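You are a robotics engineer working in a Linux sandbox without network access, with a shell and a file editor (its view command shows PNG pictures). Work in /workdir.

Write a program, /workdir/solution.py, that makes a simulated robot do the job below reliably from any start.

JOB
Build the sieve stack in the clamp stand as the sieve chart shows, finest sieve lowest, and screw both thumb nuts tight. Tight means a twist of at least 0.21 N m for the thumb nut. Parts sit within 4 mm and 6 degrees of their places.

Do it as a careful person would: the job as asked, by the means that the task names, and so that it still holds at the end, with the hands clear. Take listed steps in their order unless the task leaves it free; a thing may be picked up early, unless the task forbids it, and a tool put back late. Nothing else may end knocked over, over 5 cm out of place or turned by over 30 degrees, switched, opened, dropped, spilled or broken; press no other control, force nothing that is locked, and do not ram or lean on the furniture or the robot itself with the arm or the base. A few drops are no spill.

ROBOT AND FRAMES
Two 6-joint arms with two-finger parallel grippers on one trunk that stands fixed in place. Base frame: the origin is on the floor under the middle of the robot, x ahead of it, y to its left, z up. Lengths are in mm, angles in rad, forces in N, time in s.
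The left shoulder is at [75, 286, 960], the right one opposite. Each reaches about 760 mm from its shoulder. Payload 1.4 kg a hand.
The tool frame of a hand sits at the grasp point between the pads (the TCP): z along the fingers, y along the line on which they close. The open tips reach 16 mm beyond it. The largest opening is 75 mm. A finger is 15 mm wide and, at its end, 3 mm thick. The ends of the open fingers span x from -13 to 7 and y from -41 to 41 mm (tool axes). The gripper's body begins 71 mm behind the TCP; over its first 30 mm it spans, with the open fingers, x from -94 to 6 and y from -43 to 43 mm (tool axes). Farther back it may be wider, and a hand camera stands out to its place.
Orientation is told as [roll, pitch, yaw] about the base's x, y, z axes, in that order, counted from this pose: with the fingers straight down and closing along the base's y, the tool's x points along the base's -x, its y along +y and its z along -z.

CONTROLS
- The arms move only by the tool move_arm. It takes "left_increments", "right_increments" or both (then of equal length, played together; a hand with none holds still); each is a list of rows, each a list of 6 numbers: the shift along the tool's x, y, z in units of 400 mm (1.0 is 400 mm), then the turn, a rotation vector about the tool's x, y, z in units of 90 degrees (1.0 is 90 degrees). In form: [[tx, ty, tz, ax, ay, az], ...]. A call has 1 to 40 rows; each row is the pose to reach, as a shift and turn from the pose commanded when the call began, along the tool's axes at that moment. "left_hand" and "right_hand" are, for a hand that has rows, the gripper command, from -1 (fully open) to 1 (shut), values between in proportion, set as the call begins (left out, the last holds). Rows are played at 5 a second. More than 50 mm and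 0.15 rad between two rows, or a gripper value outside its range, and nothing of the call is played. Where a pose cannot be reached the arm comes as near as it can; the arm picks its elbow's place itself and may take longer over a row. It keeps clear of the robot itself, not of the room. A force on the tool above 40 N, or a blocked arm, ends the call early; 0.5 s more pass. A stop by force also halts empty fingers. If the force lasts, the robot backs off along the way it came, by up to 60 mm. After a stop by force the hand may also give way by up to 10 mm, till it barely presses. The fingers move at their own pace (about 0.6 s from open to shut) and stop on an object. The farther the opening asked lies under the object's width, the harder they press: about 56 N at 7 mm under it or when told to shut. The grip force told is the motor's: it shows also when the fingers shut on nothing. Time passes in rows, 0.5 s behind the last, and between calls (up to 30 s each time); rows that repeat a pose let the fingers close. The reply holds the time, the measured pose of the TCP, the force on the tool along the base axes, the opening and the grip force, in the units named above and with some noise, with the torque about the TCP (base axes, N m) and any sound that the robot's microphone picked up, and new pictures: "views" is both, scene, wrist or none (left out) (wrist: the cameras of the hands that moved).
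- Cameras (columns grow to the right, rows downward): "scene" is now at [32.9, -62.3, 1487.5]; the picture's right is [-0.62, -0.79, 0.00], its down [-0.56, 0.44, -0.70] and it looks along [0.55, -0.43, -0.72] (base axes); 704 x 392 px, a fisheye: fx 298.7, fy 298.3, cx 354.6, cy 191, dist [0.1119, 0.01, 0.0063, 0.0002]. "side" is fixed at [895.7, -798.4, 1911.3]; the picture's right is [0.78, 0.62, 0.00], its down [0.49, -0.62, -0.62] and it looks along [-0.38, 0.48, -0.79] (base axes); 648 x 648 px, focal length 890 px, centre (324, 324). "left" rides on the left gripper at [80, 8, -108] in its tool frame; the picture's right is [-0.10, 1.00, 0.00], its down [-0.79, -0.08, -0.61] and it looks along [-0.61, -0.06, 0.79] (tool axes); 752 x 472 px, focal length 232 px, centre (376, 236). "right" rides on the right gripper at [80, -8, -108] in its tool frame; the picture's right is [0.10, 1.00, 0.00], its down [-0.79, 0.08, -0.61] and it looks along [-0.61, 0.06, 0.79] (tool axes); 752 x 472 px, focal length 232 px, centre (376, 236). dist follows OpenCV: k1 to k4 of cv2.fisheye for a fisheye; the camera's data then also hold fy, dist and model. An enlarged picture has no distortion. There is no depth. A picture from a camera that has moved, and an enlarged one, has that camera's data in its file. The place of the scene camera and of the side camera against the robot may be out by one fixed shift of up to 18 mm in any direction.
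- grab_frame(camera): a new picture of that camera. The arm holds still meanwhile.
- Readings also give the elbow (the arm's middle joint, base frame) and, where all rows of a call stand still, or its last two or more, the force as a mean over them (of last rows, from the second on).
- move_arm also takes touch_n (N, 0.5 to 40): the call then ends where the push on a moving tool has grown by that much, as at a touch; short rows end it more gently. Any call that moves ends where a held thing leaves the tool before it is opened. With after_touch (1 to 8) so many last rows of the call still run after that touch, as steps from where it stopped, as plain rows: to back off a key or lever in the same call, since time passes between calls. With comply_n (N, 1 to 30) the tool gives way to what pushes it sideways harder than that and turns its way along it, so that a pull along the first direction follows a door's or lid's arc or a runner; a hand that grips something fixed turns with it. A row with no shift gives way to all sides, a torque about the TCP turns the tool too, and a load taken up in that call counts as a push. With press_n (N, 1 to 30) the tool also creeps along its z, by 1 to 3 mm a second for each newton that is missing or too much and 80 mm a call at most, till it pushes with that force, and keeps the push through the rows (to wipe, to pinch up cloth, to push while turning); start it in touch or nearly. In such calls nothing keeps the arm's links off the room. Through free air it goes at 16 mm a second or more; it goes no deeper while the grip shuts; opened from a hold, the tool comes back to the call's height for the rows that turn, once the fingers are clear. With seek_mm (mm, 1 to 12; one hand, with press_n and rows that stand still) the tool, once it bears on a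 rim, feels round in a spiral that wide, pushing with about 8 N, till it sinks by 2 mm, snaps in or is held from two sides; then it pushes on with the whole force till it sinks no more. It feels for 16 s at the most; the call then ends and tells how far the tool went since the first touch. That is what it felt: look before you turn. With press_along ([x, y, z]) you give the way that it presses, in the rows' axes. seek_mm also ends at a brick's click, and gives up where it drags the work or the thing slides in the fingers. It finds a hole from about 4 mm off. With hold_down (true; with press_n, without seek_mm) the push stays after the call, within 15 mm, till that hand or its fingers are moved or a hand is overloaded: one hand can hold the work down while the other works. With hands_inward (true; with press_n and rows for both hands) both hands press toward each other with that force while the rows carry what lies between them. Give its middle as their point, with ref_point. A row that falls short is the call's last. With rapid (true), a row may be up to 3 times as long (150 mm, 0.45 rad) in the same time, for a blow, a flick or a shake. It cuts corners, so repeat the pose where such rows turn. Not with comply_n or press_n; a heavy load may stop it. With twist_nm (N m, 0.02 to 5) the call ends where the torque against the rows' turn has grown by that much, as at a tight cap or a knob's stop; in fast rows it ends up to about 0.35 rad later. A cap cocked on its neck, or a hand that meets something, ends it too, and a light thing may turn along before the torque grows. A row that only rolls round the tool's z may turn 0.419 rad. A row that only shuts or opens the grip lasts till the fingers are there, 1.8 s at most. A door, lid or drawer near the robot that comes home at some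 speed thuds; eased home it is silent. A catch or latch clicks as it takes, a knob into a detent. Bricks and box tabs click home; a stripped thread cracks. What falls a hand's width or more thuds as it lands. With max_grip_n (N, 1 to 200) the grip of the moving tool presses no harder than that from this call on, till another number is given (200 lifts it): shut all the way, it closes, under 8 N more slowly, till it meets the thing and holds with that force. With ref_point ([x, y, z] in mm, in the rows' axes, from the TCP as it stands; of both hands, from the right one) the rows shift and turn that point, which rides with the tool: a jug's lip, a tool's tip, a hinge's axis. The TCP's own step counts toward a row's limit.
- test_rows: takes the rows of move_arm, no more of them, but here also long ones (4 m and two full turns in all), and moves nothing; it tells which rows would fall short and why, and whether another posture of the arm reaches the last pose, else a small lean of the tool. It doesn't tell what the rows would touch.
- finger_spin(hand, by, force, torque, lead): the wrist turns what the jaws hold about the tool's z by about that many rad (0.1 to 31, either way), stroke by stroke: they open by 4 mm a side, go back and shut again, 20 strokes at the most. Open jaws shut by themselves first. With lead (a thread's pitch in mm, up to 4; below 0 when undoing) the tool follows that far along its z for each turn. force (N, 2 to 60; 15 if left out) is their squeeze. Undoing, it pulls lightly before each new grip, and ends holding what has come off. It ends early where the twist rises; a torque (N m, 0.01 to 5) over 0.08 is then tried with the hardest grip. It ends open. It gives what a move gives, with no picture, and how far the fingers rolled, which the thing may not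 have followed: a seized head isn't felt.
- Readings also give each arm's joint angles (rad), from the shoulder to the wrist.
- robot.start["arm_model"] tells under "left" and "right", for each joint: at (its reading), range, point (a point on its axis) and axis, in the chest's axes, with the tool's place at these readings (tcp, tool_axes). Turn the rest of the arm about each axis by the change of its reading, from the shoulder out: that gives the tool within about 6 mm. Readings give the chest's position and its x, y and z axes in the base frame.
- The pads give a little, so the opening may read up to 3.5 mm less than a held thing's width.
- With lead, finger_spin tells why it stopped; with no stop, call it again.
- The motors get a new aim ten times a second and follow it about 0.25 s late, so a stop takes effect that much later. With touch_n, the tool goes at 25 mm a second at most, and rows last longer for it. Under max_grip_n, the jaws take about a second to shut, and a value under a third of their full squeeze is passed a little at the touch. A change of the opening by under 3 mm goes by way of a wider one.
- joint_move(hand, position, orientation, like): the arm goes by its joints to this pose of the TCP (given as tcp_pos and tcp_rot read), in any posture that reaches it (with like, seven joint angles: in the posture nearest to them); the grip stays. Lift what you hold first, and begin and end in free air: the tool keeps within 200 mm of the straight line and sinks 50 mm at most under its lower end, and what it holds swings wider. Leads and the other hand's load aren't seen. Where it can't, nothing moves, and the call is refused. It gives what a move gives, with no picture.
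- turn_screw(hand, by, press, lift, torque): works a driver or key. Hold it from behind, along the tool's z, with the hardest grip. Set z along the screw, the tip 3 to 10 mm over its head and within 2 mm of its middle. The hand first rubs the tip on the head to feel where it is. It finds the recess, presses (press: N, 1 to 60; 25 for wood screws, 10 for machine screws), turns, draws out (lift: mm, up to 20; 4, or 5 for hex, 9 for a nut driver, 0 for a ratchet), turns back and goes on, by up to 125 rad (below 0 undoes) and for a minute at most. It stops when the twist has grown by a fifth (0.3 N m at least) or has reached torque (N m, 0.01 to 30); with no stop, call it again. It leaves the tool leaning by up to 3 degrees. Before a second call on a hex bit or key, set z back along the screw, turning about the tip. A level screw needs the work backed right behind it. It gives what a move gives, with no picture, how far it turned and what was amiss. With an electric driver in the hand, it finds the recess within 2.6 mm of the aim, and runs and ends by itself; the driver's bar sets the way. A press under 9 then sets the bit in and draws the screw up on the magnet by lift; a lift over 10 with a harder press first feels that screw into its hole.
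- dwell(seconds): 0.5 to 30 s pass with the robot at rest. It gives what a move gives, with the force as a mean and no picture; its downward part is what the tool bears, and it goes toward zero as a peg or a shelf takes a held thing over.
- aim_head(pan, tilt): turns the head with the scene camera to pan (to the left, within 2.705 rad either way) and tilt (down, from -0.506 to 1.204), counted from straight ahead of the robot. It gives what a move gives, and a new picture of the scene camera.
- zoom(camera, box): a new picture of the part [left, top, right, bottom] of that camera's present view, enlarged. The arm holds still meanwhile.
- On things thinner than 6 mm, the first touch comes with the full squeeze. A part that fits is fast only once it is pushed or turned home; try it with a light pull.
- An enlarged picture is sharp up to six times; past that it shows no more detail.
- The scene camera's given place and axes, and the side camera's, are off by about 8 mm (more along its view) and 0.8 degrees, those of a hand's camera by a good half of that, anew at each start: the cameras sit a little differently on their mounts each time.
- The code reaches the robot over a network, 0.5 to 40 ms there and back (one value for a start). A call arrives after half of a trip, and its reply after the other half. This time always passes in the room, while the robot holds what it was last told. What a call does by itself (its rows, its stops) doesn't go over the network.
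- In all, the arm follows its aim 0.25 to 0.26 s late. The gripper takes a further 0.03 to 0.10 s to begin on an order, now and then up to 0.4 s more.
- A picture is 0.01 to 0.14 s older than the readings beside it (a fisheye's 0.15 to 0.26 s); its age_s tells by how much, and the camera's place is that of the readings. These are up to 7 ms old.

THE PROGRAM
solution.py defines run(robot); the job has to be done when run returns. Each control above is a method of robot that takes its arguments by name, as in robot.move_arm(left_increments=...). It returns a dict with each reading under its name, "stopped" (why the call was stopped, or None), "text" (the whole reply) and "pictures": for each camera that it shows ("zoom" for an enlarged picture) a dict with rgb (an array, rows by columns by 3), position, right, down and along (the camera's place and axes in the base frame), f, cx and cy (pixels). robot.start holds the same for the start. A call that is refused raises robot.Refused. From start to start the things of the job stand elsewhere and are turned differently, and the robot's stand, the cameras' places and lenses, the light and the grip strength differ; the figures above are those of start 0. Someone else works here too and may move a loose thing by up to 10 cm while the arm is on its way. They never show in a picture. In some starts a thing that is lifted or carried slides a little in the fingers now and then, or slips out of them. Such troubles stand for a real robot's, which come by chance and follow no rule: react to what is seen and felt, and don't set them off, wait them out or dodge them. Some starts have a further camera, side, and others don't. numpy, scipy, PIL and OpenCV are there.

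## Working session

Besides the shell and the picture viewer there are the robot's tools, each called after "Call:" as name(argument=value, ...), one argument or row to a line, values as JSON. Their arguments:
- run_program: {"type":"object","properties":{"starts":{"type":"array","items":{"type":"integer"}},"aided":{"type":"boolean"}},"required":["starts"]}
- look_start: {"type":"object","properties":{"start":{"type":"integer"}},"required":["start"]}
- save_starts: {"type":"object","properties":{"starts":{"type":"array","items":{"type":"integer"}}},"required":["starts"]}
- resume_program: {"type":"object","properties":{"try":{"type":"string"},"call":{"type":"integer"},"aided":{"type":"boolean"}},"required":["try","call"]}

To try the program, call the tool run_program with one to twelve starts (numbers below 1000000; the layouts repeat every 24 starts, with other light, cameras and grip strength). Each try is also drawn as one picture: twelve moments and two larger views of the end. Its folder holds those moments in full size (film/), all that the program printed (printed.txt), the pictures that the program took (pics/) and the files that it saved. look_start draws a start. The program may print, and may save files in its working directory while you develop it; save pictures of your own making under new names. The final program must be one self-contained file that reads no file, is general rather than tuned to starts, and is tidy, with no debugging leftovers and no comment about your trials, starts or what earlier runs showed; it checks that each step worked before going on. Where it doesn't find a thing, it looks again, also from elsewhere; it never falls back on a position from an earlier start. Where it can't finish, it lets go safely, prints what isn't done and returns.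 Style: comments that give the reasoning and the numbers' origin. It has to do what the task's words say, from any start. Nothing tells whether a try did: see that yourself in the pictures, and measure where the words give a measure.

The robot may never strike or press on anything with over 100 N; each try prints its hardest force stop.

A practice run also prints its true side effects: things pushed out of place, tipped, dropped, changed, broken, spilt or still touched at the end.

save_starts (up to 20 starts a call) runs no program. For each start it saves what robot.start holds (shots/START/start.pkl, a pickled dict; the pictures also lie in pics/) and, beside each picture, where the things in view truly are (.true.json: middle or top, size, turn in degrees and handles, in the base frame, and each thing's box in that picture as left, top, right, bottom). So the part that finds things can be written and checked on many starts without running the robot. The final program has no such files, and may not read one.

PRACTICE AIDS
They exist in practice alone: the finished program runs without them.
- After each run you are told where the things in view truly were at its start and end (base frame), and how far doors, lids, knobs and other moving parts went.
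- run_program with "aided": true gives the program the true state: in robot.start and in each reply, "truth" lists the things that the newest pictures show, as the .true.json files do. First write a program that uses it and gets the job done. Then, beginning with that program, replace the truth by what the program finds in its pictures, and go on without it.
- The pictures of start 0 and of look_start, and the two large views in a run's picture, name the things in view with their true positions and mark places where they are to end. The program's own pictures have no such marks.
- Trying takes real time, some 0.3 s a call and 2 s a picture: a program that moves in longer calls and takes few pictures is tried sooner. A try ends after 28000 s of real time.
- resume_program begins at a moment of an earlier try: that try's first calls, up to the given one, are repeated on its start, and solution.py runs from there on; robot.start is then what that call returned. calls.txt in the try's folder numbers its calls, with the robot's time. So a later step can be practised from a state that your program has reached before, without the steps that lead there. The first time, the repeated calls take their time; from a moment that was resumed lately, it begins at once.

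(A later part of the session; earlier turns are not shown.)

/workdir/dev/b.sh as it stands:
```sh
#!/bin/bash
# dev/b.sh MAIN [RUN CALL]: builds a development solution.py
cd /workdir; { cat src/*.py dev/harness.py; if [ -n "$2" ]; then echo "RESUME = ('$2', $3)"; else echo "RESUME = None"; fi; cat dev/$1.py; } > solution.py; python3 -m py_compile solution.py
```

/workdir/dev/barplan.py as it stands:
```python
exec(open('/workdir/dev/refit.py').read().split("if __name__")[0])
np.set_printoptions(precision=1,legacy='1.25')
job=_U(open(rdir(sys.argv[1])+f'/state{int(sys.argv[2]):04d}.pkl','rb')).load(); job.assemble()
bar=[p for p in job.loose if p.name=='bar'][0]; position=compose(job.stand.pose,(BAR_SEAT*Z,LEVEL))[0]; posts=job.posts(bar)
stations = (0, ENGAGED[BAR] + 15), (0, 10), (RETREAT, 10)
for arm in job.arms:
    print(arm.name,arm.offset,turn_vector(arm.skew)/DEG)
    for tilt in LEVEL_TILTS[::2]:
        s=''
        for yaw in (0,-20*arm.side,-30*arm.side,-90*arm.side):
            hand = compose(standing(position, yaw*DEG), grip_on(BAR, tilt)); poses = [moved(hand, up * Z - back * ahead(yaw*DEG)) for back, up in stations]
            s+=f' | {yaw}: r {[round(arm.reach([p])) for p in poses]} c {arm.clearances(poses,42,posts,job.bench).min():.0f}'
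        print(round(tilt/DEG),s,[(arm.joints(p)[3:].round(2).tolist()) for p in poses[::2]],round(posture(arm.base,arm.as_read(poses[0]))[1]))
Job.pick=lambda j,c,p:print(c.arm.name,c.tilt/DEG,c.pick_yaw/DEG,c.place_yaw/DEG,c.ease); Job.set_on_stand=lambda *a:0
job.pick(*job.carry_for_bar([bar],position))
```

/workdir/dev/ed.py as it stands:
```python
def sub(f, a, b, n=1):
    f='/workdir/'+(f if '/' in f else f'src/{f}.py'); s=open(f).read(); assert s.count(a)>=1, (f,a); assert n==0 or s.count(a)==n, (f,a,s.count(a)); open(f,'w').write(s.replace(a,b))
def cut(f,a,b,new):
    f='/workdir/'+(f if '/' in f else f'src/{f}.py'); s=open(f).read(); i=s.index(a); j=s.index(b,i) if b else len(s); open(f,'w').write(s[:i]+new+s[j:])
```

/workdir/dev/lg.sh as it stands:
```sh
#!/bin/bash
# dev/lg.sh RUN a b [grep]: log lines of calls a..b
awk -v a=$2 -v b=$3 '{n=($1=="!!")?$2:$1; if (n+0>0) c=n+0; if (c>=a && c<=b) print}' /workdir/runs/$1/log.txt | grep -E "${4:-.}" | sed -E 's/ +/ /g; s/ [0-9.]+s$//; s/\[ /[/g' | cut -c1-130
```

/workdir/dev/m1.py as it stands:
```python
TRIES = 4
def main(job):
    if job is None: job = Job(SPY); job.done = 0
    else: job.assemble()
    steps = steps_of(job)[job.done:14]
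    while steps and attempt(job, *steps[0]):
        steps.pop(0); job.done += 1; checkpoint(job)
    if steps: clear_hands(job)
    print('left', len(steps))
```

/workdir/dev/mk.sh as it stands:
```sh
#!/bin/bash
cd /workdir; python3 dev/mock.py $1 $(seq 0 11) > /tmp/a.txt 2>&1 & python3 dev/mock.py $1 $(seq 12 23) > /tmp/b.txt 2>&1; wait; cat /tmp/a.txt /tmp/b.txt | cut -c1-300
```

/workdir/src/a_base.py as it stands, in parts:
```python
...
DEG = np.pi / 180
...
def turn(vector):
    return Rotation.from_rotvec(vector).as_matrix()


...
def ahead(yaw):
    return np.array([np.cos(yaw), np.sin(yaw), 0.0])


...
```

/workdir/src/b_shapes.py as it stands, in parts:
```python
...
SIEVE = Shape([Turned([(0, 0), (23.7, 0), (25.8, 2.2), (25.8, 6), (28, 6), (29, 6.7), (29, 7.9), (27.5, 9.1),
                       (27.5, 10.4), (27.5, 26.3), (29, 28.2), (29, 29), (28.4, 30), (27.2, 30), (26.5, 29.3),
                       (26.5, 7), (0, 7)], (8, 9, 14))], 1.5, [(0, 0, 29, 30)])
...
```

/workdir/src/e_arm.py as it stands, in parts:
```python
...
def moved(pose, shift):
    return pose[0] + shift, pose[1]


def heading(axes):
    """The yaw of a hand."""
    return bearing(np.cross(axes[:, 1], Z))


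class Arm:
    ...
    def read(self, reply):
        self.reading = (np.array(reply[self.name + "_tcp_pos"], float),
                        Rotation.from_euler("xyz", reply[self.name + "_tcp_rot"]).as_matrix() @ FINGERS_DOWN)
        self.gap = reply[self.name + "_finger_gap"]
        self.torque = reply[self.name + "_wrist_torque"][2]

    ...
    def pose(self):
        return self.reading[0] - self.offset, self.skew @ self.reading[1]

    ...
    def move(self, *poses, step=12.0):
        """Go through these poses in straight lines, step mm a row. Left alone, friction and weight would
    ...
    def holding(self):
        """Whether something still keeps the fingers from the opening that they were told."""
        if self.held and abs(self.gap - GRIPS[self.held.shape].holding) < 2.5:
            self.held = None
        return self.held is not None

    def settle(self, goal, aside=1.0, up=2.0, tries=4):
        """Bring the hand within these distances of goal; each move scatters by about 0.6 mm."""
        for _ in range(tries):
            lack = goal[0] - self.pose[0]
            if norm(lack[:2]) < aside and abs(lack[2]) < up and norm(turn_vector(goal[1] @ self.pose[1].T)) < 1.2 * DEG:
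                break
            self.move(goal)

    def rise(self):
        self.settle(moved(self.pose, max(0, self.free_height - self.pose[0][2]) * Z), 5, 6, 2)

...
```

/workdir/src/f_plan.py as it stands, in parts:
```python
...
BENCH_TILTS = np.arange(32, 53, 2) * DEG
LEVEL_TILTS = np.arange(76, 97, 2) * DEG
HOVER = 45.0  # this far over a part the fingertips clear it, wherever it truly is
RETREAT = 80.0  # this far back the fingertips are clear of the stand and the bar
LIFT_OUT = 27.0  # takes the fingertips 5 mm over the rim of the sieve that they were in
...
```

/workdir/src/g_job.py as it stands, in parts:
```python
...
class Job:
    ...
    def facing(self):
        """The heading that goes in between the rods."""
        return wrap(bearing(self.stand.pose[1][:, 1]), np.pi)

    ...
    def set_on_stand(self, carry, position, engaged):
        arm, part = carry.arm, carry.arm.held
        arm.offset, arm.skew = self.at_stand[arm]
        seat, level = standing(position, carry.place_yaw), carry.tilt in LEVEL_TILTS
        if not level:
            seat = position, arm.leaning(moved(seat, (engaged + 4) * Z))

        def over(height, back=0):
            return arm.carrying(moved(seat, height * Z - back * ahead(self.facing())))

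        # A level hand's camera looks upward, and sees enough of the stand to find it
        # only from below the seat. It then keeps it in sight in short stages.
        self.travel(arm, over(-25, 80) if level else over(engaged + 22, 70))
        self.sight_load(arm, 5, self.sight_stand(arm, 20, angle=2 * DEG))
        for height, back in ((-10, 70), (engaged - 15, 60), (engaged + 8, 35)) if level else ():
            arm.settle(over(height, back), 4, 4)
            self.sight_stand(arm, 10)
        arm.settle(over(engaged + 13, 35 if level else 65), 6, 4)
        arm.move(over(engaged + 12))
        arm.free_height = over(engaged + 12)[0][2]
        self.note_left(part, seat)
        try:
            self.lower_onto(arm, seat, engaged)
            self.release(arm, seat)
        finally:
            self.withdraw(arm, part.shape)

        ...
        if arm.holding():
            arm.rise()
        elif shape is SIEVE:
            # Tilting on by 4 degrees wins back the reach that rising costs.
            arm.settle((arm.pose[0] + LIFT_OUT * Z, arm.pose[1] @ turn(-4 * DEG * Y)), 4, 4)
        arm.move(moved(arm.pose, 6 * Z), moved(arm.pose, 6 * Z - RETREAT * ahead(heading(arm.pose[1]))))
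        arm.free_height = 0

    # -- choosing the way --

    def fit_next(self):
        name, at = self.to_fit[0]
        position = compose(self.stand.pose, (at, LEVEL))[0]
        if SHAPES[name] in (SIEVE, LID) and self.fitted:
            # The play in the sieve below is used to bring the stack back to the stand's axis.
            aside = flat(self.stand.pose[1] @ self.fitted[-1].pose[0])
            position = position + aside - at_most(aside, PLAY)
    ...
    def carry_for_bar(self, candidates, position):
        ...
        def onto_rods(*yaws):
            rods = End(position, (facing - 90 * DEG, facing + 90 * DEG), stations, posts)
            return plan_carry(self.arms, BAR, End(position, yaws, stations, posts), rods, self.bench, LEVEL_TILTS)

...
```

```bash
cd /workdir; export OMP_NUM_THREADS=1 OPENBLAS_NUM_THREADS=1
cat > /tmp/e.py <<'E'
exec(open('/workdir/dev/ed.py').read())
cut('g_job','''            self.withdraw(arm, part.shape)''','''    # -- choosing the way''','''            self.withdraw(arm, part.shape, level)

    def withdraw(self, arm, shape, level):
        """Leave the stand straight backward, which is free even if the stand has been pushed.
        A level hand, which lies along the rods' line, leaves over their tips as it came."""
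        if arm.holding() or level:
            arm.rise()
        elif shape is SIEVE:
            # Tilting on by 4 degrees wins back the reach that rising costs.
            arm.settle((arm.pose[0] + LIFT_OUT * Z, arm.pose[1] @ turn(-4 * DEG * Y)), 4, 4)
        back = -RETREAT * ahead(self.facing() if level else heading(arm.pose[1]))
        arm.move(moved(arm.pose, 6 * Z), moved(arm.pose, 6 * Z + back))
        arm.free_height = 0

''')
sub('g_job','''(facing - 90 * DEG, facing + 90 * DEG), stations, posts)''','''(facing - 90 * DEG, facing + 90 * DEG), stations[:2], posts)''')
E
python3 /tmp/e.py; python3 dev/barplan.py 038_start108 275 | tail -2; V=1 dev/mk.sh 3 > /dev/null; cat /tmp/a.txt /tmp/b.txt | sed -E 's/pan:.*4 m:/4m:/; s/ nut:[^ ]*//g' | cut -c1-250
```

```text
left 52.0 301.99123846822766 -19.979630305636533 3.89680416412816
right 88.0 -19.979630305636533 90.02036969436347 9.795688048959699
0 [ 565. -140.] 4m:r38/47/16:13 lid:r38/-28/16:16 bar:r38/95/0:11 bar:l96/0/-90:9 sle:r40/-16/11:15 sle:r46/34/23:12 r~127 r~107 r~127 | 547 calls 35s {}
1 [515. -90.] 4m:r38/53/16:13 lid:r38/-3/24:15 bar:l48/-90/-30:10 bar:l82/-30/-90:12 sle:r38/24/17:14 sle:r38/-14/29:13 r~127 l~117 r~127 | 556 calls 40s {}
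2 [565. -90.] 4m:r38/46/16:13 lid:r38/-5/24:15 bar:r40/83/0:12 bar:l92/0/-90:8 sle:r42/17/16:13 sle:r48/44/27:12 r~127 l~102 r~127 | 574 calls 38s {}
3 [465.  60.] 4m:l38/-2/-16:15 lid:r38/8/24:15 bar:r38/93/30:13 bar:r82/30/90:12 sle:r38/43/37:14 sle:l40/-40/-25:13 r~117 l~127 r~117 | 538 calls 40s {}
4 [515.  10.] 4m:l38/-10/-16:15 lid:r40/-2/24:15 bar:r42/88/30:12 bar:r82/30/90:12 sle:r42/15/29:14 sle:l40/-52/-28:12 r~122 l~127 r~122 | 572 calls 41s {}
5 [465.  10.] 4m:l38/-37/-16:14 lid:r38/24/24:15 bar:r38/90/30:13 bar:r82/30/90:12 sle:l44/-7/-40:14 sle:r46/-33/41:13 r~127 l~127 r~127 | 541 calls 39s {}
6 [565. -90.] 4m:r38/47/16:13 lid:r38/-21/24:16 bar:r38/99/0:12 bar:l82/0/-90:12 sle:r38/-8/16:15 sle:r44/45/28:12 r~127 l~112 r~127 | 545 calls 36s {}
7 [565.  60.] 4m:l38/-2/-16:15 lid:l38/-51/-24:13 bar:l38/-86/-30:12 bar:l82/-30/-90:12 sle:l50/-30/-30:12 sle:r40/10/55:16 sle:l40/-16/-19:14 r~107 l~122 r~107 | 602 calls 49s {}
8 [515. -90.] 4m:r38/53/16:13 lid:r38/6/24:15 bar:r38/93/-10:12 bar:l82/-10/-90:12 sle:r38/23/18:14 sle:r42/40/30:13 r~127 l~117 r~127 | 537 calls 35s {}
9 [565. -90.] 4m:r38/55/16:12 lid:r38/-18/24:16 bar:r38/77/0:12 bar:l88/0/-90:11 sle:r40/-0/18:14 sle:r48/9/29:13 r~122 r~107 r~127 | 556 calls 35s {}
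10 [565.  10.] 4m:l42/-7/-16:14 lid:r50/11/24:13 bar:l44/-93/-30:11 bar:l80/-30/-90:10 sle:r50/10/26:12 sle:l46/-29/-25:13 r~112 l~117 r~112 | 573 calls 33s {}
11 [515. -40.] 4m:l42/-14/-16:14 lid:r38/7/24:15 bar:r38/90/10:12 bar:l82/10/-90:12 sle:r38/-6/24:15 sle:l42/-32/-31:14 r~127 l~122 r~127 | 534 calls 34s {}
12 [615.  10.] 4m:l52/-11/-16:12<16 lid:l52/-43/-24:9 bar:l52/-58/-10:4 bar:r96/-10/90:-1<15 sle:r52/23/24:-1<17 sle:l52/-20/-16:7 r~97 l~102 r~97 | 618 calls 86s {}
13 [465. -90.] 4m:l44/-28/-16:13 lid:r38/-22/24:16 bar:r38/86/-10:12 bar:l82/-10/-90:12 sle:r38/-8/22:15 sle:r38/32/35:14 r~127 l~117 r~127 | 549 calls 40s {}
14 [ 515. -140.] 4m:r38/45/16:13 lid:r38/-17/20:15 bar:r38/88/-20:11 bar:l82/-20/-90:12 sle:r38/-13/12:15 sle:r38/14/25:15 r~132 r~107 r~132 | 532 calls 41s {}
15 [565.  10.] 4m:l50/-11/-16:12<16 lid:r50/-5/24:13 bar:r50/85/10:10 bar:l86/10/-90:10 sle:r50/10/26:13 sle:l50/-41/-24:8 r~112 l~107 r~112 | 592 calls 58s {'nut': (-9, array([-127.,  208.,   -3.]), array([0., 0., 0.]), ['set_down', 'lower'])}
16 [515. -90.] 4m:r38/53/16:12 lid:r38/-20/24:16 bar:r38/96/-10:12 bar:l82/-10/-90:12 sle:r38/-4/20:15 sle:l48/-44/-37:12 r~127 l~112 r~127 | 538 calls 36s {}
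17 [565.  10.] 4m:l46/-10/-16:13 lid:r46/12/24:13 bar:r46/87/30:11 bar:r80/30/90:11 sle:r46/4/26:13 sle:l48/-18/-25:12 r~117 l~112 r~122 | 578 calls 53s {'nut': (-8, array([-109.,  221.,   -1.]), array([ 0., -0., -0.]), ['set_down', 'release'])}
18 [565. -90.] 4m:r38/50/16:13 lid:r40/-17/20:15 bar:r42/356/0:13 bar:l86/0/-90:11 sle:r42/-6/17:14 sle:r50/9/28:12 r~122 l~97 r~127 | 574 calls 35s {}
19 [ 515. -140.] 4m:r38/49/16:13 lid:r38/-19/16:15 bar:r38/86/-20:12 bar:l82/-20/-90:12 sle:r38/-21/10:15 sle:r40/13/23:14 r~127 r~112 r~132 | 553 calls 36s {}
20 [515. -40.] 4m:l44/-22/-16:13 lid:r38/-7/24:15 bar:r38/91/0:12 bar:l82/0/-90:12 sle:r38/32/24:14 sle:l44/-32/-30:13 r~132 l~122 r~132 | 561 calls 38s {}
21 [515. -90.] 4m:r38/55/16:12 lid:r38/6/24:15 bar:r38/87/-10:12 bar:l82/-10/-90:12 sle:r38/30/19:14 sle:r42/40/31:13 r~132 l~117 r~132 | 541 calls 36s {}
22 [ 565. -140.] 4m:r38/45/16:13 lid:r38/-8/20:15 bar:r40/97/0:11 bar:l96/0/-90:8 sle:r42/-6/12:14 sle:r48/14/24:13 r~122 r~102 r~127 | 540 calls 29s {}
23 [515.  10.] 4m:l38/-8/-16:15 lid:r40/36/24:14 bar:r40/84/30:12 bar:r82/30/90:12 sle:l46/-8/-36:14 sle:l38/-41/-25:13 r~122 l~132 r~122 | 539 calls 34s {}
```

```bash
cd /workdir; sed -i 's/np.arange(76, 97, 2)/np.arange(76, 93, 2)/' src/f_plan.py; dev/b.sh m1
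```

```text
(no output)
```

Call:
run_program(
  starts=[132,142,138,135,134,127],
  aided=true,
)

```text
start 132: the program ran to its end; ended at 962 s after 664 calls; force stops 0; side effects: none; picture: runs/039_start132/film.png
truly, at the start (base frame, mm): sieve pan middle [612.0, 142.0, 790.0], turned 13.0 degrees; test sieve middle [434.0, 155.0, 790.0], turned 7.0 degrees; test sieve middle [620.0, -215.0, 790.0], turned -90.0 degrees; test sieve middle [613.0, 230.0, 790.0], turned -71.0 degrees; test sieve middle [482.0, 56.0, 790.0], turned -77.0 degrees; test sieve middle [612.0, -139.0, 790.0], turned -95.0 degrees; test sieve middle [523.0, 216.0, 790.0], turned -6.0 degrees; sieve lid middle [489.0, -216.0, 786.0], turned -81.0 degrees; clamp bar middle [501.0, -71.0, 781.0], turned -58.0 degrees; spacer sleeve middle [416.0, -137.0, 783.0], turned 138.0 degrees; spacer sleeve middle [540.0, 133.0, 783.0], turned -2.0 degrees; thumb nut middle [557.0, -237.0, 782.0], turned -125.0 degrees; thumb nut middle [542.0, -318.0, 782.0], turned -118.0 degrees; clamp stand middle [615.0, 10.0, 898.0], turned -90.0 degrees
truly, at the end (base frame, mm): sieve pan middle [616.0, 10.0, 804.0], turned 22.0 degrees; test sieve middle [616.0, 9.0, 828.0], turned 19.0 degrees; test sieve middle [617.0, 9.0, 852.0], turned -93.0 degrees; test sieve middle [617.0, 8.0, 876.0], turned -70.0 degrees; test sieve middle [617.0, 9.0, 900.0], turned -50.0 degrees; test sieve middle [616.0, 9.0, 924.0], turned -96.0 degrees; test sieve middle [616.0, 10.0, 948.0], turned -21.0 degrees; sieve lid middle [616.0, 10.0, 968.0], turned -53.0 degrees; clamp bar middle [614.0, 10.0, 985.0], turned -90.0 degrees; spacer sleeve middle [615.0, -48.0, 999.0],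 turned 137.0 degrees; spacer sleeve middle [615.0, 68.0, 999.0], turned -2.0 degrees; thumb nut middle [615.0, 68.0, 1021.0], turned -83.0 degrees; thumb nut middle [615.0, -48.0, 1021.0], turned -90.0 degrees; clamp stand middle [615.0, 10.0, 898.0], turned -90.0 degrees; sieve chart middle [731.0, -127.0, 803.0], turned -90.0 degrees; low spot switch middle [880.0, -49.0, 840.0], turned to 18.0 degrees (shut -18.0, open 18.0)
truly, parts that move: low spot switch turns from -18 (shut) to 18 (open) degrees: 18 at the start, 18 to 18 on the way, 18 at the end; light bar switch turns from -18 (shut) to 18 (open) degrees: 18 at the start, 18 to 18 on the way, 18 at the end
306 Could not fit the bar: the left arm has no free way.
408 Could not fit the bar: the bar does not come to rest over its seat.
left 0
calls 664 t 962.0 wall 1289 {'move_arm': (413, 743), 'aim_head': (3, 6), 'zoom': (248, 227)}

start 142: the program ran to its end; ended at 656 s after 525 calls; force stops 0; side effects: none; picture: runs/039_start142/film.png
truly, at the start (base frame, mm): sieve pan middle [502.0, -4.0, 790.0], turned 56.0 degrees; test sieve middle [407.0, -47.0, 790.0], turned 157.0 degrees; test sieve middle [455.0, -476.0, 790.0], turned 73.0 degrees; test sieve middle [545.0, 96.0, 790.0], turned -44.0 degrees; test sieve middle [471.0, -142.0, 790.0], turned 13.0 degrees; test sieve middle [575.0, -290.0, 790.0], turned 173.0 degrees; test sieve middle [456.0, 94.0, 790.0], turned -89.0 degrees; sieve lid middle [487.0, -369.0, 786.0], turned 89.0 degrees; clamp bar middle [401.0, -211.0, 781.0], turned -83.0 degrees; spacer sleeve middle [562.0, -364.0, 783.0], turned -115.0 degrees; spacer sleeve middle [482.0, -207.0, 783.0], turned -83.0 degrees; thumb nut middle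 [589.0, -435.0, 782.0], turned 39.0 degrees; thumb nut middle [391.0, -381.0, 782.0], turned -89.0 degrees; clamp stand middle [565.0, -140.0, 898.0], turned -90.0 degrees
truly, at the end (base frame, mm): sieve pan middle [565.0, -140.0, 804.0], turned 32.0 degrees; test sieve middle [565.0, -140.0, 828.0], turned 131.0 degrees; test sieve middle [565.0, -140.0, 852.0], turned 96.0 degrees; test sieve middle [565.0, -140.0, 876.0], turned -78.0 degrees; test sieve middle [566.0, -140.0, 900.0], turned 2.0 degrees; test sieve middle [566.0, -140.0, 924.0], turned -176.0 degrees; test sieve middle [566.0, -140.0, 948.0], turned -115.0 degrees; sieve lid middle [567.0, -139.0, 968.0], turned 116.0 degrees; clamp bar middle [565.0, -140.0, 985.0], turned 90.0 degrees; spacer sleeve middle [565.0, -199.0, 999.0], turned -99.0 degrees; spacer sleeve middle [565.0, -82.0, 999.0], turned -74.0 degrees; thumb nut middle [565.0, -198.0, 1021.0], turned 62.0 degrees; thumb nut middle [565.0, -82.0, 1021.0], turned -54.0 degrees; clamp stand middle [565.0, -140.0, 898.0], turned -90.0 degrees; sieve chart middle [688.0, -207.0, 803.0], turned -90.0 degrees; low spot switch middle [830.0, -199.0, 840.0], turned to 18.0 degrees (shut -18.0, open 18.0)
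truly, parts that move: low spot switch turns from -18 (shut) to 18 (open) degrees: 18 at the start, 18 to 18 on the way, 18 at the end; high spot switch turns from -18 (shut) to 18 (open) degrees: 18 at the start, 18 to 18 on the way, 18 at the end; light bar switch turns from -18 (shut) to 18 (open) degrees: 18 at the start, 18 to 18 on the way, 18 at the end
left 0
calls 525 t 656.1 wall 982 {'move_arm': (319, 568), 'aim_head': (1, 3), 'zoom': (205, 180)}

start 138: the program ran to its end; ended at 898 s after 686 calls; force stops 0; side effects: none; picture: runs/039_start138/film.png
truly, at the start (base frame, mm): sieve pan middle [562.0, 47.0, 790.0], turned -84.0 degrees; test sieve middle [435.0, 47.0, 790.0], turned -99.0 degrees; test sieve middle [575.0, -328.0, 790.0], turned -91.0 degrees; test sieve middle [569.0, 129.0, 790.0], turned -87.0 degrees; test sieve middle [431.0, -70.0, 790.0], turned -121.0 degrees; test sieve middle [566.0, -240.0, 790.0], turned -99.0 degrees; test sieve middle [415.0, 127.0, 790.0], turned -89.0 degrees; sieve lid middle [451.0, -424.0, 786.0], turned 93.0 degrees; clamp bar middle [440.0, -226.0, 781.0], turned 176.0 degrees; spacer sleeve middle [502.0, -350.0, 783.0], turned -127.0 degrees; spacer sleeve middle [502.0, -113.0, 783.0], turned 83.0 degrees; thumb nut middle [403.0, -344.0, 782.0], turned 81.0 degrees; thumb nut middle [497.0, 37.0, 782.0], turned 92.0 degrees; clamp stand middle [565.0, -90.0, 898.0], turned -90.0 degrees
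truly, at the end (base frame, mm): sieve pan middle [566.0, -90.0, 804.0], turned -109.0 degrees; test sieve middle [566.0, -90.0, 828.0], turned -128.0 degrees; test sieve middle [566.0, -90.0, 852.0], turned -81.0 degrees; test sieve middle [566.0, -91.0, 876.0], turned -83.0 degrees; test sieve middle [565.0, -91.0, 900.0], turned -140.0 degrees; test sieve middle [566.0, -91.0, 924.0], turned -101.0 degrees; test sieve middle [566.0, -91.0, 948.0], turned -120.0 degrees; sieve lid middle [566.0, -91.0, 968.0], turned 136.0 degrees; clamp bar middle [565.0, -90.0, 985.0], turned 90.0 degrees; spacer sleeve middle [565.0, -148.0, 999.0], turned -100.0 degrees; spacer sleeve middle [564.0, -32.0, 999.0], turned 107.0 degrees; thumb nut middle [565.0, -148.0, 1021.0], turned 107.0 degrees; thumb nut middle [565.0, -32.0, 1021.0], turned 81.0 degrees; clamp stand middle [565.0, -90.0, 898.0], turned -90.0 degrees; sieve chart middle [682.0, -198.0, 803.0], turned -91.0 degrees; low spot switch middle [830.0, -149.0, 840.0], turned to 18.0 degrees (shut -18.0, open 18.0)
truly, parts that move: low spot switch turns from -18 (shut) to 18 (open) degrees: 18 at the start, 18 to 18 on the way, 18 at the end; light bar switch turns from -18 (shut) to 18 (open) degrees: 18 at the start, 18 to 18 on the way, 18 at the end
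79 Could not fit the pan: the pan stops 6 mm from its seat.
388 Could not fit the bar: the right hand has lost its hold.
left 0
calls 686 t 898.0 wall 1240 {'move_arm': (422, 683), 'aim_head': (3, 6), 'zoom': (260, 227), 'dwell': (1, 1)}

start 135: the program ran to its end; ended at 1097 s after 753 calls; force stops 0; side effects: none; picture: runs/039_start135/film.png
truly, at the start (base frame, mm): sieve pan middle [540.0, 145.0, 790.0], turned -114.0 degrees; test sieve middle [426.0, 145.0, 790.0], turned 0.0 degrees; test sieve middle [560.0, -215.0, 790.0], turned -7.0 degrees; test sieve middle [568.0, 228.0, 790.0], turned -91.0 degrees; test sieve middle [419.0, 63.0, 790.0], turned -101.0 degrees; test sieve middle [572.0, -120.0, 790.0], turned -94.0 degrees; test sieve middle [443.0, 224.0, 790.0], turned -101.0 degrees; sieve lid middle [466.0, -335.0, 786.0], turned -59.0 degrees; clamp bar middle [441.0, -111.0, 781.0], turned -95.0 degrees; spacer sleeve middle [514.0, -99.0, 783.0], turned -95.0 degrees; spacer sleeve middle [385.0, -242.0, 783.0], turned -114.0 degrees; thumb nut middle [461.0, -238.0, 782.0], turned -156.0 degrees; thumb nut middle [541.0, -351.0, 782.0], turned -84.0 degrees
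truly, at the end (base frame, mm): sieve pan middle [565.0, 10.0, 804.0], turned -106.0 degrees; test sieve middle [564.0, 10.0, 828.0], turned 17.0 degrees; test sieve middle [565.0, 10.0, 852.0], turned -6.0 degrees; test sieve middle [566.0, 10.0, 876.0], turned -90.0 degrees; test sieve middle [566.0, 10.0, 900.0], turned -76.0 degrees; test sieve middle [566.0, 9.0, 924.0], turned -108.0 degrees; test sieve middle [566.0, 9.0, 948.0], turned -103.0 degrees; sieve lid middle [566.0, 9.0, 968.0], turned -28.0 degrees; clamp bar middle [564.0, 9.0, 985.0], turned -90.0 degrees; spacer sleeve middle [565.0, 67.0, 999.0], turned -77.0 degrees; spacer sleeve middle [565.0, -48.0, 999.0], turned -96.0 degrees; thumb nut middle [565.0, 68.0, 1021.0], turned -126.0 degrees; thumb nut middle [565.0, -48.0, 1021.0], turned -50.0 degrees; clamp stand middle [565.0, 10.0, 898.0], turned -90.0 degrees; sieve chart middle [682.0, -125.0, 803.0], turned -89.0 degrees; low spot switch middle [830.0, -49.0, 840.0], turned to 18.0 degrees (shut -18.0, open 18.0)
truly, parts that move: low spot switch turns from -18 (shut) to 18 (open) degrees: 18 at the start, 18 to 18 on the way, 18 at the end; light bar switch turns from -18 (shut) to 18 (open) degrees: 18 at the start, 18 to 18 on the way, 18 at the end; high spot switch turns from -18 (shut) to 18 (open) degrees: 18 at the start, 18 to 18 on the way, 18 at the end
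106 Could not fit the pan: the pan stops 4 mm from its seat.
462 Could not fit the bar: the right hand has lost its hold.
left 0
calls 753 t 1097.3 wall 1432 {'move_arm': (477, 793), 'aim_head': (3, 9), 'zoom': (272, 238), 'dwell': (1, 1)}

start 134: the program ran to its end; ended at 712 s after 530 calls; force stops 0; side effects: none; picture: runs/039_start134/film.png
truly, at the start (base frame, mm): sieve pan middle [532.0, -2.0, 790.0], turned -95.0 degrees; test sieve middle [415.0, 4.0, 790.0], turned -1.0 degrees; test sieve middle [518.0, -492.0, 790.0], turned 66.0 degrees; test sieve middle [542.0, 82.0, 790.0], turned -90.0 degrees; test sieve middle [399.0, -82.0, 790.0], turned 178.0 degrees; test sieve middle [514.0, -274.0, 790.0], turned 7.0 degrees; test sieve middle [456.0, 92.0, 790.0], turned -80.0 degrees; sieve lid middle [417.0, -402.0, 786.0], turned -179.0 degrees; clamp bar middle [359.0, -236.0, 781.0], turned -92.0 degrees; spacer sleeve middle [344.0, -358.0, 783.0], turned 90.0 degrees; spacer sleeve middle [420.0, -204.0, 783.0], turned -84.0 degrees; thumb nut middle [350.0, 1.0, 782.0], turned 127.0 degrees; thumb nut middle [414.0, -320.0, 782.0], turned -49.0 degrees
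truly, at the end (base frame, mm): sieve pan middle [515.0, -140.0, 804.0], turned -103.0 degrees; test sieve middle [516.0, -141.0, 828.0], turned -36.0 degrees; test sieve middle [515.0, -141.0, 852.0], turned 96.0 degrees; test sieve middle [516.0, -141.0, 876.0], turned -129.0 degrees; test sieve middle [516.0, -141.0, 900.0], turned 152.0 degrees; test sieve middle [516.0, -141.0, 924.0], turned 12.0 degrees; test sieve middle [516.0, -141.0, 948.0], turned -109.0 degrees; sieve lid middle [516.0, -141.0, 968.0], turned -142.0 degrees; clamp bar middle [514.0, -140.0, 985.0], turned 90.0 degrees; spacer sleeve middle [514.0, -199.0, 999.0], turned 117.0 degrees; spacer sleeve middle [515.0, -83.0, 999.0], turned -74.0 degrees; thumb nut middle [515.0, -82.0, 1021.0], turned 104.0 degrees; thumb nut middle [515.0, -198.0, 1021.0], turned -32.0 degrees; clamp stand middle [515.0, -140.0, 898.0], turned -90.0 degrees; sieve chart middle [640.0, -265.0, 803.0], turned -90.0 degrees; low spot switch middle [780.0, -199.0, 840.0], turned to 18.0 degrees (shut -18.0, open 18.0)
truly, parts that move: low spot switch turns from -18 (shut) to 18 (open) degrees: 18 at the start, 18 to 18 on the way, 18 at the end; high spot switch turns from -18 (shut) to 18 (open) degrees: 18 at the start, 18 to 18 on the way, 18 at the end; light bar switch turns from -18 (shut) to 18 (open) degrees: 18 at the start, 18 to 18 on the way, 18 at the end
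477 Could not fit the nut: the nut is not where it was seen before.
left 0
calls 530 t 712.1 wall 1021 {'move_arm': (324, 572), 'aim_head': (2, 3), 'zoom': (204, 181)}

start 127: the program ran to its end; ended at 772 s after 541 calls; force stops 0; side effects: none; picture: runs/039_start127/film.png
truly, at the start (base frame, mm): sieve pan middle [563.0, 193.0, 790.0], turned -93.0 degrees; test sieve middle [411.0, 193.0, 790.0], turned -101.0 degrees; test sieve middle [591.0, -224.0, 790.0], turned 12.0 degrees; test sieve middle [575.0, 289.0, 790.0], turned -161.0 degrees; test sieve middle [565.0, -125.0, 790.0], turned -79.0 degrees; test sieve middle [428.0, -287.0, 790.0], turned -1.0 degrees; test sieve middle [434.0, 280.0, 790.0], turned 71.0 degrees; sieve lid middle [423.0, -158.0, 786.0], turned -88.0 degrees; clamp bar middle [417.0, -40.0, 781.0], turned -86.0 degrees; spacer sleeve middle [489.0, 46.0, 783.0], turned -58.0 degrees; spacer sleeve middle [498.0, -231.0, 783.0], turned 176.0 degrees; thumb nut middle [487.0, 128.0, 782.0], turned 42.0 degrees; thumb nut middle [493.0, -128.0, 782.0], turned -109.0 degrees; clamp stand middle [565.0, 60.0, 898.0], turned -90.0 degrees
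truly, at the end (base frame, mm): sieve pan middle [566.0, 60.0, 804.0], turned -93.0 degrees; test sieve middle [566.0, 61.0, 828.0], turned -94.0 degrees; test sieve middle [567.0, 60.0, 852.0], turned 14.0 degrees; test sieve middle [567.0, 60.0, 876.0], turned -164.0 degrees; test sieve middle [567.0, 60.0, 900.0], turned -98.0 degrees; test sieve middle [567.0, 60.0, 924.0], turned 12.0 degrees; test sieve middle [567.0, 60.0, 948.0], turned 55.0 degrees; sieve lid middle [567.0, 60.0, 968.0], turned -57.0 degrees; clamp bar middle [564.0, 59.0, 985.0], turned 90.0 degrees; spacer sleeve middle [565.0, 1.0, 999.0], turned -58.0 degrees; spacer sleeve middle [565.0, 118.0, 999.0], turned -152.0 degrees; thumb nut middle [565.0, 2.0, 1021.0], turned 34.0 degrees; thumb nut middle [565.0, 118.0, 1021.0], turned -84.0 degrees; clamp stand middle [565.0, 60.0, 898.0], turned -90.0 degrees; sieve chart middle [688.0, -46.0, 803.0], turned -92.0 degrees; low spot switch middle [830.0, 1.0, 840.0], turned to 18.0 degrees (shut -18.0, open 18.0)
truly, parts that move: low spot switch turns from -18 (shut) to 18 (open) degrees: 18 at the start, 18 to 18 on the way, 18 at the end; high spot switch turns from -18 (shut) to 18 (open) degrees: 18 at the start, 18 to 18 on the way, 18 at the end; light bar switch turns from -18 (shut) to 18 (open) degrees: 18 at the start, 18 to 18 on the way, 18 at the end
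left 0
calls 541 t 771.8 wall 1075 {'move_arm': (333, 615), 'aim_head': (1, 2), 'zoom': (207, 182)}
```

```bash
cd /workdir; cp -r src src_old7; export OMP_NUM_THREADS=1 OPENBLAS_NUM_THREADS=1; dev/lg.sh 039_start138 24 100 | cut -c1-125;  dev/lg.sh 039_start135 24 125 'miss|lowered|PICK|SIEVE r6' | cut -c1-125
```

```text
 25 SIEVE r25 s0.63 d [0.5 3. 2.3] a [0.7 -1. 0. ]
 27 SIEVE r7 s0.59 d [-0.7 1.3 -0.7] a [0. -0.2 -0. ]
 29 SIEVE r5 s0.65 d [-0.4 1.9 1. ] a [-0.1 -0.1 -0. ]
 31 SIEVE r5 s0.66 d [-0.3 -0.2 -0. ] a [-0. 0.1 0. ]
 35 SIEVE r6 s0.77 d [-2.7 -1.8 -2.6] a [-0.7 -1.1 0. ]
 held gap 35.2 hold [19.2 -0.6 20.2] offset [0.2 18. 1.2] skew [-0.1 4.1 -2.4]
 37 STAND r20 s0.72 d [5.2 0.5 0.2] a [0. 0.3 -0.6]
 37 SIEVE r5 s0.71 d [0.5 -0. -0.2] a [-0.1 -0.4 -0. ]
 40 STAND r7 s0.59 d [-2.6 -1. -0.6] a [-0.5 -1.3 -0.2]
 40 SIEVE r3 s0.79 d [-0.1 0.1 0.1] a [0.2 -0.2 -0. ]
 40 miss [1.3 1.4 18.5] lean 1.4 gap 35.7 true [2. 1. 18.] tilt 1 yaw -110.0 stand [565.0, -90.0] -90.0 0
 42 STAND r7 s0.55 d [0. 2.6 1.8] a [-0.1 0.4 0.2]
 42 SIEVE r3 s0.77 d [-0.1 -0. 0.1] a [-0. -0.1 -0. ]
 42 miss [0.4 -3.2 8. ] lean 0.5 gap 35.7 true [2. -3. 8.] tilt 0 yaw -111.0 stand [565.0, -90.0] -90.0 0
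 45 STAND r7 s0.58 d [-1.2 0.2 -1.6] a [0. 0.2 -0.1]
 45 SIEVE r3 s0.78 d [0.1 0. -0. ] a [0. -0.1 0. ]
 45 miss [0.6 -0.9 10.1] lean 0.4 gap 35.7 true [1. -1. 10.] tilt 0 yaw -111.0 stand [565.0, -90.0] -90.0 0
 47 lowered [1.4 0.4 2.9] cmd [2.6 0.3 -1.8]
 48 STAND r7 s0.61 d [1.5 -0.4 -1. ] a [0.2 0.6 0. ]
 48 SIEVE r3 s0.80 d [-0.1 -0.1 -0.1] a [-0. 0. -0.]
 48 miss [0. 0.9 4.4] lean 0.9 gap 35.3 true [2. 1. 4.] tilt 0 yaw -110.0 stand [565.0, -90.0] -90.0 0
 50 STAND r7 s0.56 d [-1.3 0.5 2.5] a [-0.1 -1.1 0.1]
 50 SIEVE r3 s0.77 d [0.3 0.1 -0. ] a [0. -0.2 0. ]
 50 miss [2.5 0.8 14.3] lean 0.2 gap 35.3 true [3. 0.3 14. ] tilt 0 yaw -110.0 stand [565.0, -90.0] -90.0 0
 52 STAND r7 s0.60 d [1.6 -0.5 0. ] a [0.2 0.8 -0.1]
 52 SIEVE r3 s0.78 d [-0. 0. -0.] a [-0. -0. 0.]
 52 miss [-2.2 1. 9.7] lean 0.8 gap 35.3 true [-0. 0.3 9. ] tilt 0 yaw -110.0 stand [565.0, -90.0] -90.0 0
 55 STAND r7 s0.63 d [-0.9 -1.5 -1.7] a [-0.3 -0.5 -0.3]
 55 SIEVE r3 s0.78 d [0.1 0. -0.1] a [0. -0.1 -0. ]
 55 miss [0.3 1. 10.7] lean 0.5 gap 35.3 true [1. 1.3 11. ] tilt 1 yaw -110.0 stand [565.0, -90.0] -90.0 0
 57 lowered [1.4 0.2 2.7] cmd [2.2 3.1 -1.9]
 58 STAND r7 s0.62 d [0.9 0.8 -0.4] a [0.2 0.6 0.1]
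 58 SIEVE r3 s0.82 d [-0. 0. -0.] a [0. -0.1 0. ]
 58 miss [-1.3 -0.8 3.5] lean 1.2 gap 35.9 true [1. -1. 3.] tilt 0 yaw -111.0 stand [565.0, -90.0] -90.0 0
 60 STAND r7 s0.58 d [-1.3 0.4 2.1] a [-0.1 -0.9 0.1]
 60 SIEVE r3 s0.77 d [0.1 0. -0. ] a [0. -0.1 0. ]
 60 miss [-2.5 -1.4 14.8] lean 0.2 gap 35.9 true [-2. -1.3 15. ] tilt 0 yaw -111.0 stand [565.0, -90.0] -90.0 0
 64 STAND r7 s0.59 d [0.5 -0.4 -0.3] a [0. 0.1 0. ]
 64 SIEVE r3 s0.76 d [0. -0. -0.] a [0. -0.1 0. ]
 64 miss [-0.3 1. 9.6] lean 0.4 gap 35.9 true [0. 0.7 9. ] tilt 0 yaw -110.0 stand [565.0, -90.0] -90.0 0
 66 lowered [1.1 1.4 2.7] cmd [1.1 0.5 -2.6]
 67 STAND r7 s0.61 d [-0.6 -0. -2.1] a [-0.1 0.4 -0.2]
 67 SIEVE r3 s0.81 d [-0. -0. -0.] a [0. -0. -0.]
 67 miss [3.9 1.8 5.1] lean 0.8 gap 36.0 true [4. 2. 5.] tilt 0 yaw -110.0 stand [565.0, -90.0] -90.0 0
 69 STAND r7 s0.59 d [0.3 0.4 2.9] a [0.2 -0.7 0.2]
 69 SIEVE r3 s0.77 d [0.2 0. -0. ] a [0. -0.2 0. ]
 69 miss [5.8 1.6 12.7] lean 0.1 gap 36.0 true [6. 1.6 12. ] tilt 0 yaw -110.0 stand [565.0, -90.0] -90.0 0
 74 STAND r7 s0.58 d [-0.5 0.4 -1.4] a [-0. 0.6 0.1]
 74 SIEVE r3 s0.78 d [0. -0. -0.] a [0. -0.1 0. ]
 74 miss [0.4 -0.8 10.7] lean 0.7 gap 36.0 true [1. -0.4 10. ] tilt 0 yaw -110.0 stand [565.0, -90.0] -90.0 0
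 76 lowered [1.4 0.2 2.5] cmd [0.3 1. -2.3]
 77 STAND r7 s0.63 d [1.4 -0.6 -1.3] a [0.1 0.6 -0.1]
 77 SIEVE r3 s0.80 d [-0. -0. -0.] a [0. -0.1 0. ]
 77 miss [-3.6 0.5 4.3] lean 1.3 gap 35.9 true [-2. 0. 4.] tilt 1 yaw -110.0 stand [565.0, -90.0] -90.0 0
79 Could not fit the pan: the pan stops 6 mm from its seat.
 90 lowered [4.4 4.8 20.9] cmd [-0.8 -2.3 -4.3]
 35 SIEVE r6 s0.76 d [-0.4 0.6 -3.6] a [-0.8 -0.8 -0. ]
 40 miss [-0.4 1.7 17.9] lean 0.4 gap 35.9 true [0. 2. 17.] tilt 1 yaw -102.0 stand [565.0, 10.0] -90.0 0
 42 miss [-0.9 -0.7 10.7] lean 1.4 gap 36.3 true [1. -1. 11.] tilt 1 yaw -102.0 stand [565.0, 10.0] -90.0 0
 44 miss [2.1 0.5 9.7] lean 0.0 gap 36.0 true [3. 1. 9.] tilt 1 yaw -103.0 stand [565.0, 10.0] -90.0 0
 46 miss [0.8 0.9 8.2] lean 0.4 gap 36.0 true [1. 1. 8.] tilt 1 yaw -103.0 stand [565.0, 10.0] -90.0 0
 48 lowered [2.1 -1.3 2.1] cmd [0.2 -2.5 -3.7]
 49 miss [4.8 1.2 5. ] lean 1.0 gap 36.1 true [5. 1. 5.] tilt 1 yaw -102.0 stand [565.0, 10.0] -90.0 0
 51 miss [6.1 1.2 13.8] lean 0.9 gap 36.1 true [6. 1.7 13. ] tilt 0 yaw -102.0 stand [565.0, 10.0] -90.0 0
 54 miss [-0.7 -1. 11.6] lean 0.0 gap 36.4 true [-0. -1.3 12. ] tilt 1 yaw -102.0 stand [565.0, 10.0] -90.0 0
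 57 miss [-0.4 -1.5 10.3] lean 0.0 gap 36.4 true [-0. -1.3 10. ] tilt 0 yaw -103.0 stand [565.0, 10.0] -90.0 0
 59 miss [-1.7 -0.4 10.4] lean 0.7 gap 36.4 true [1. -0.3 10. ] tilt 0 yaw -102.0 stand [565.0, 10.0] -90.0 0
 63 miss [2.1 2.1 5.8] lean 0.3 gap 36.5 true [3. 1.7 6. ] tilt 1 yaw -102.0 stand [565.0, 10.0] -90.0 0
 67 miss [2. 1.3 12. ] lean 0.3 gap 36.5 true [3. 1.7 12. ] tilt 0 yaw -102.0 stand [565.0, 10.0] -90.0 0
 69 miss [-0.3 -0.4 9.9] lean 0.1 gap 36.5 true [1. -0.3 10. ] tilt 1 yaw -103.0 stand [565.0, 10.0] -90.0 0
 71 lowered [0.7 -0.2 1.5] cmd [2. -1.4 -2. ]
 72 miss [-2.2 -1.2 3.5] lean 0.5 gap 36.7 true [0. -1. 3.] tilt 0 yaw -103.0 stand [565.0, 10.0] -90.0 0
 74 miss [-4. 0.8 13. ] lean 0.5 gap 36.7 true [-4. 1.3 13. ] tilt 1 yaw -103.0 stand [565.0, 10.0] -90.0 0
 79 miss [-0.4 0.8 11.6] lean 0.7 gap 36.7 true [1. 1.3 11. ] tilt 0 yaw -102.0 stand [565.0, 10.0] -90.0 0
 81 lowered [3.2 -2.2 3.2] cmd [-0.2 0.2 -4.7]
 82 miss [7.3 -3.6 5.3] lean 0.6 gap 36.4 true [8. -4. 5.] tilt 1 yaw -103.0 stand [565.0, 10.0] -90.0 0
 84 miss [11. -3.1 15.8] lean 0.3 gap 36.4 true [11. -2.5 16. ] tilt 0 yaw -102.0 stand [565.0, 10.0] -90.0 0
 89 miss [-1.2 2.4 10.1] lean 0.7 gap 36.6 true [1. 2.5 10. ] tilt 0 yaw -102.0 stand [565.0, 10.0] -90.0 0
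 94 miss [2.3 -0.5 10.4] lean 0.2 gap 36.7 true [2. 0.5 10. ] tilt 1 yaw -102.0 stand [565.0, 10.0] -90.0 0
 96 miss [-0.5 1.8 7.9] lean 0.3 gap 36.7 true [-0. 2.5 8. ] tilt 1 yaw -102.0 stand [565.0, 10.0] -90.0 0
 101 miss [0.1 -0.8 10.6] lean 0.3 gap 36.8 true [1. -0.5 10. ] tilt 0 yaw -103.0 stand [565.0, 10.0] -90.0 0
 103 lowered [1.6 -2.5 0.3] cmd [0.6 -1. -1.8]
 104 miss [-2.2 -0.9 3.2] lean 1.1 gap 36.8 true [0. -1. 1.] tilt 0 yaw -103.0 stand [565.0, 10.0] -90.0 0
 117 lowered [11.3 -3.5 21.9] cmd [-2. 0.8 -3.5]
```

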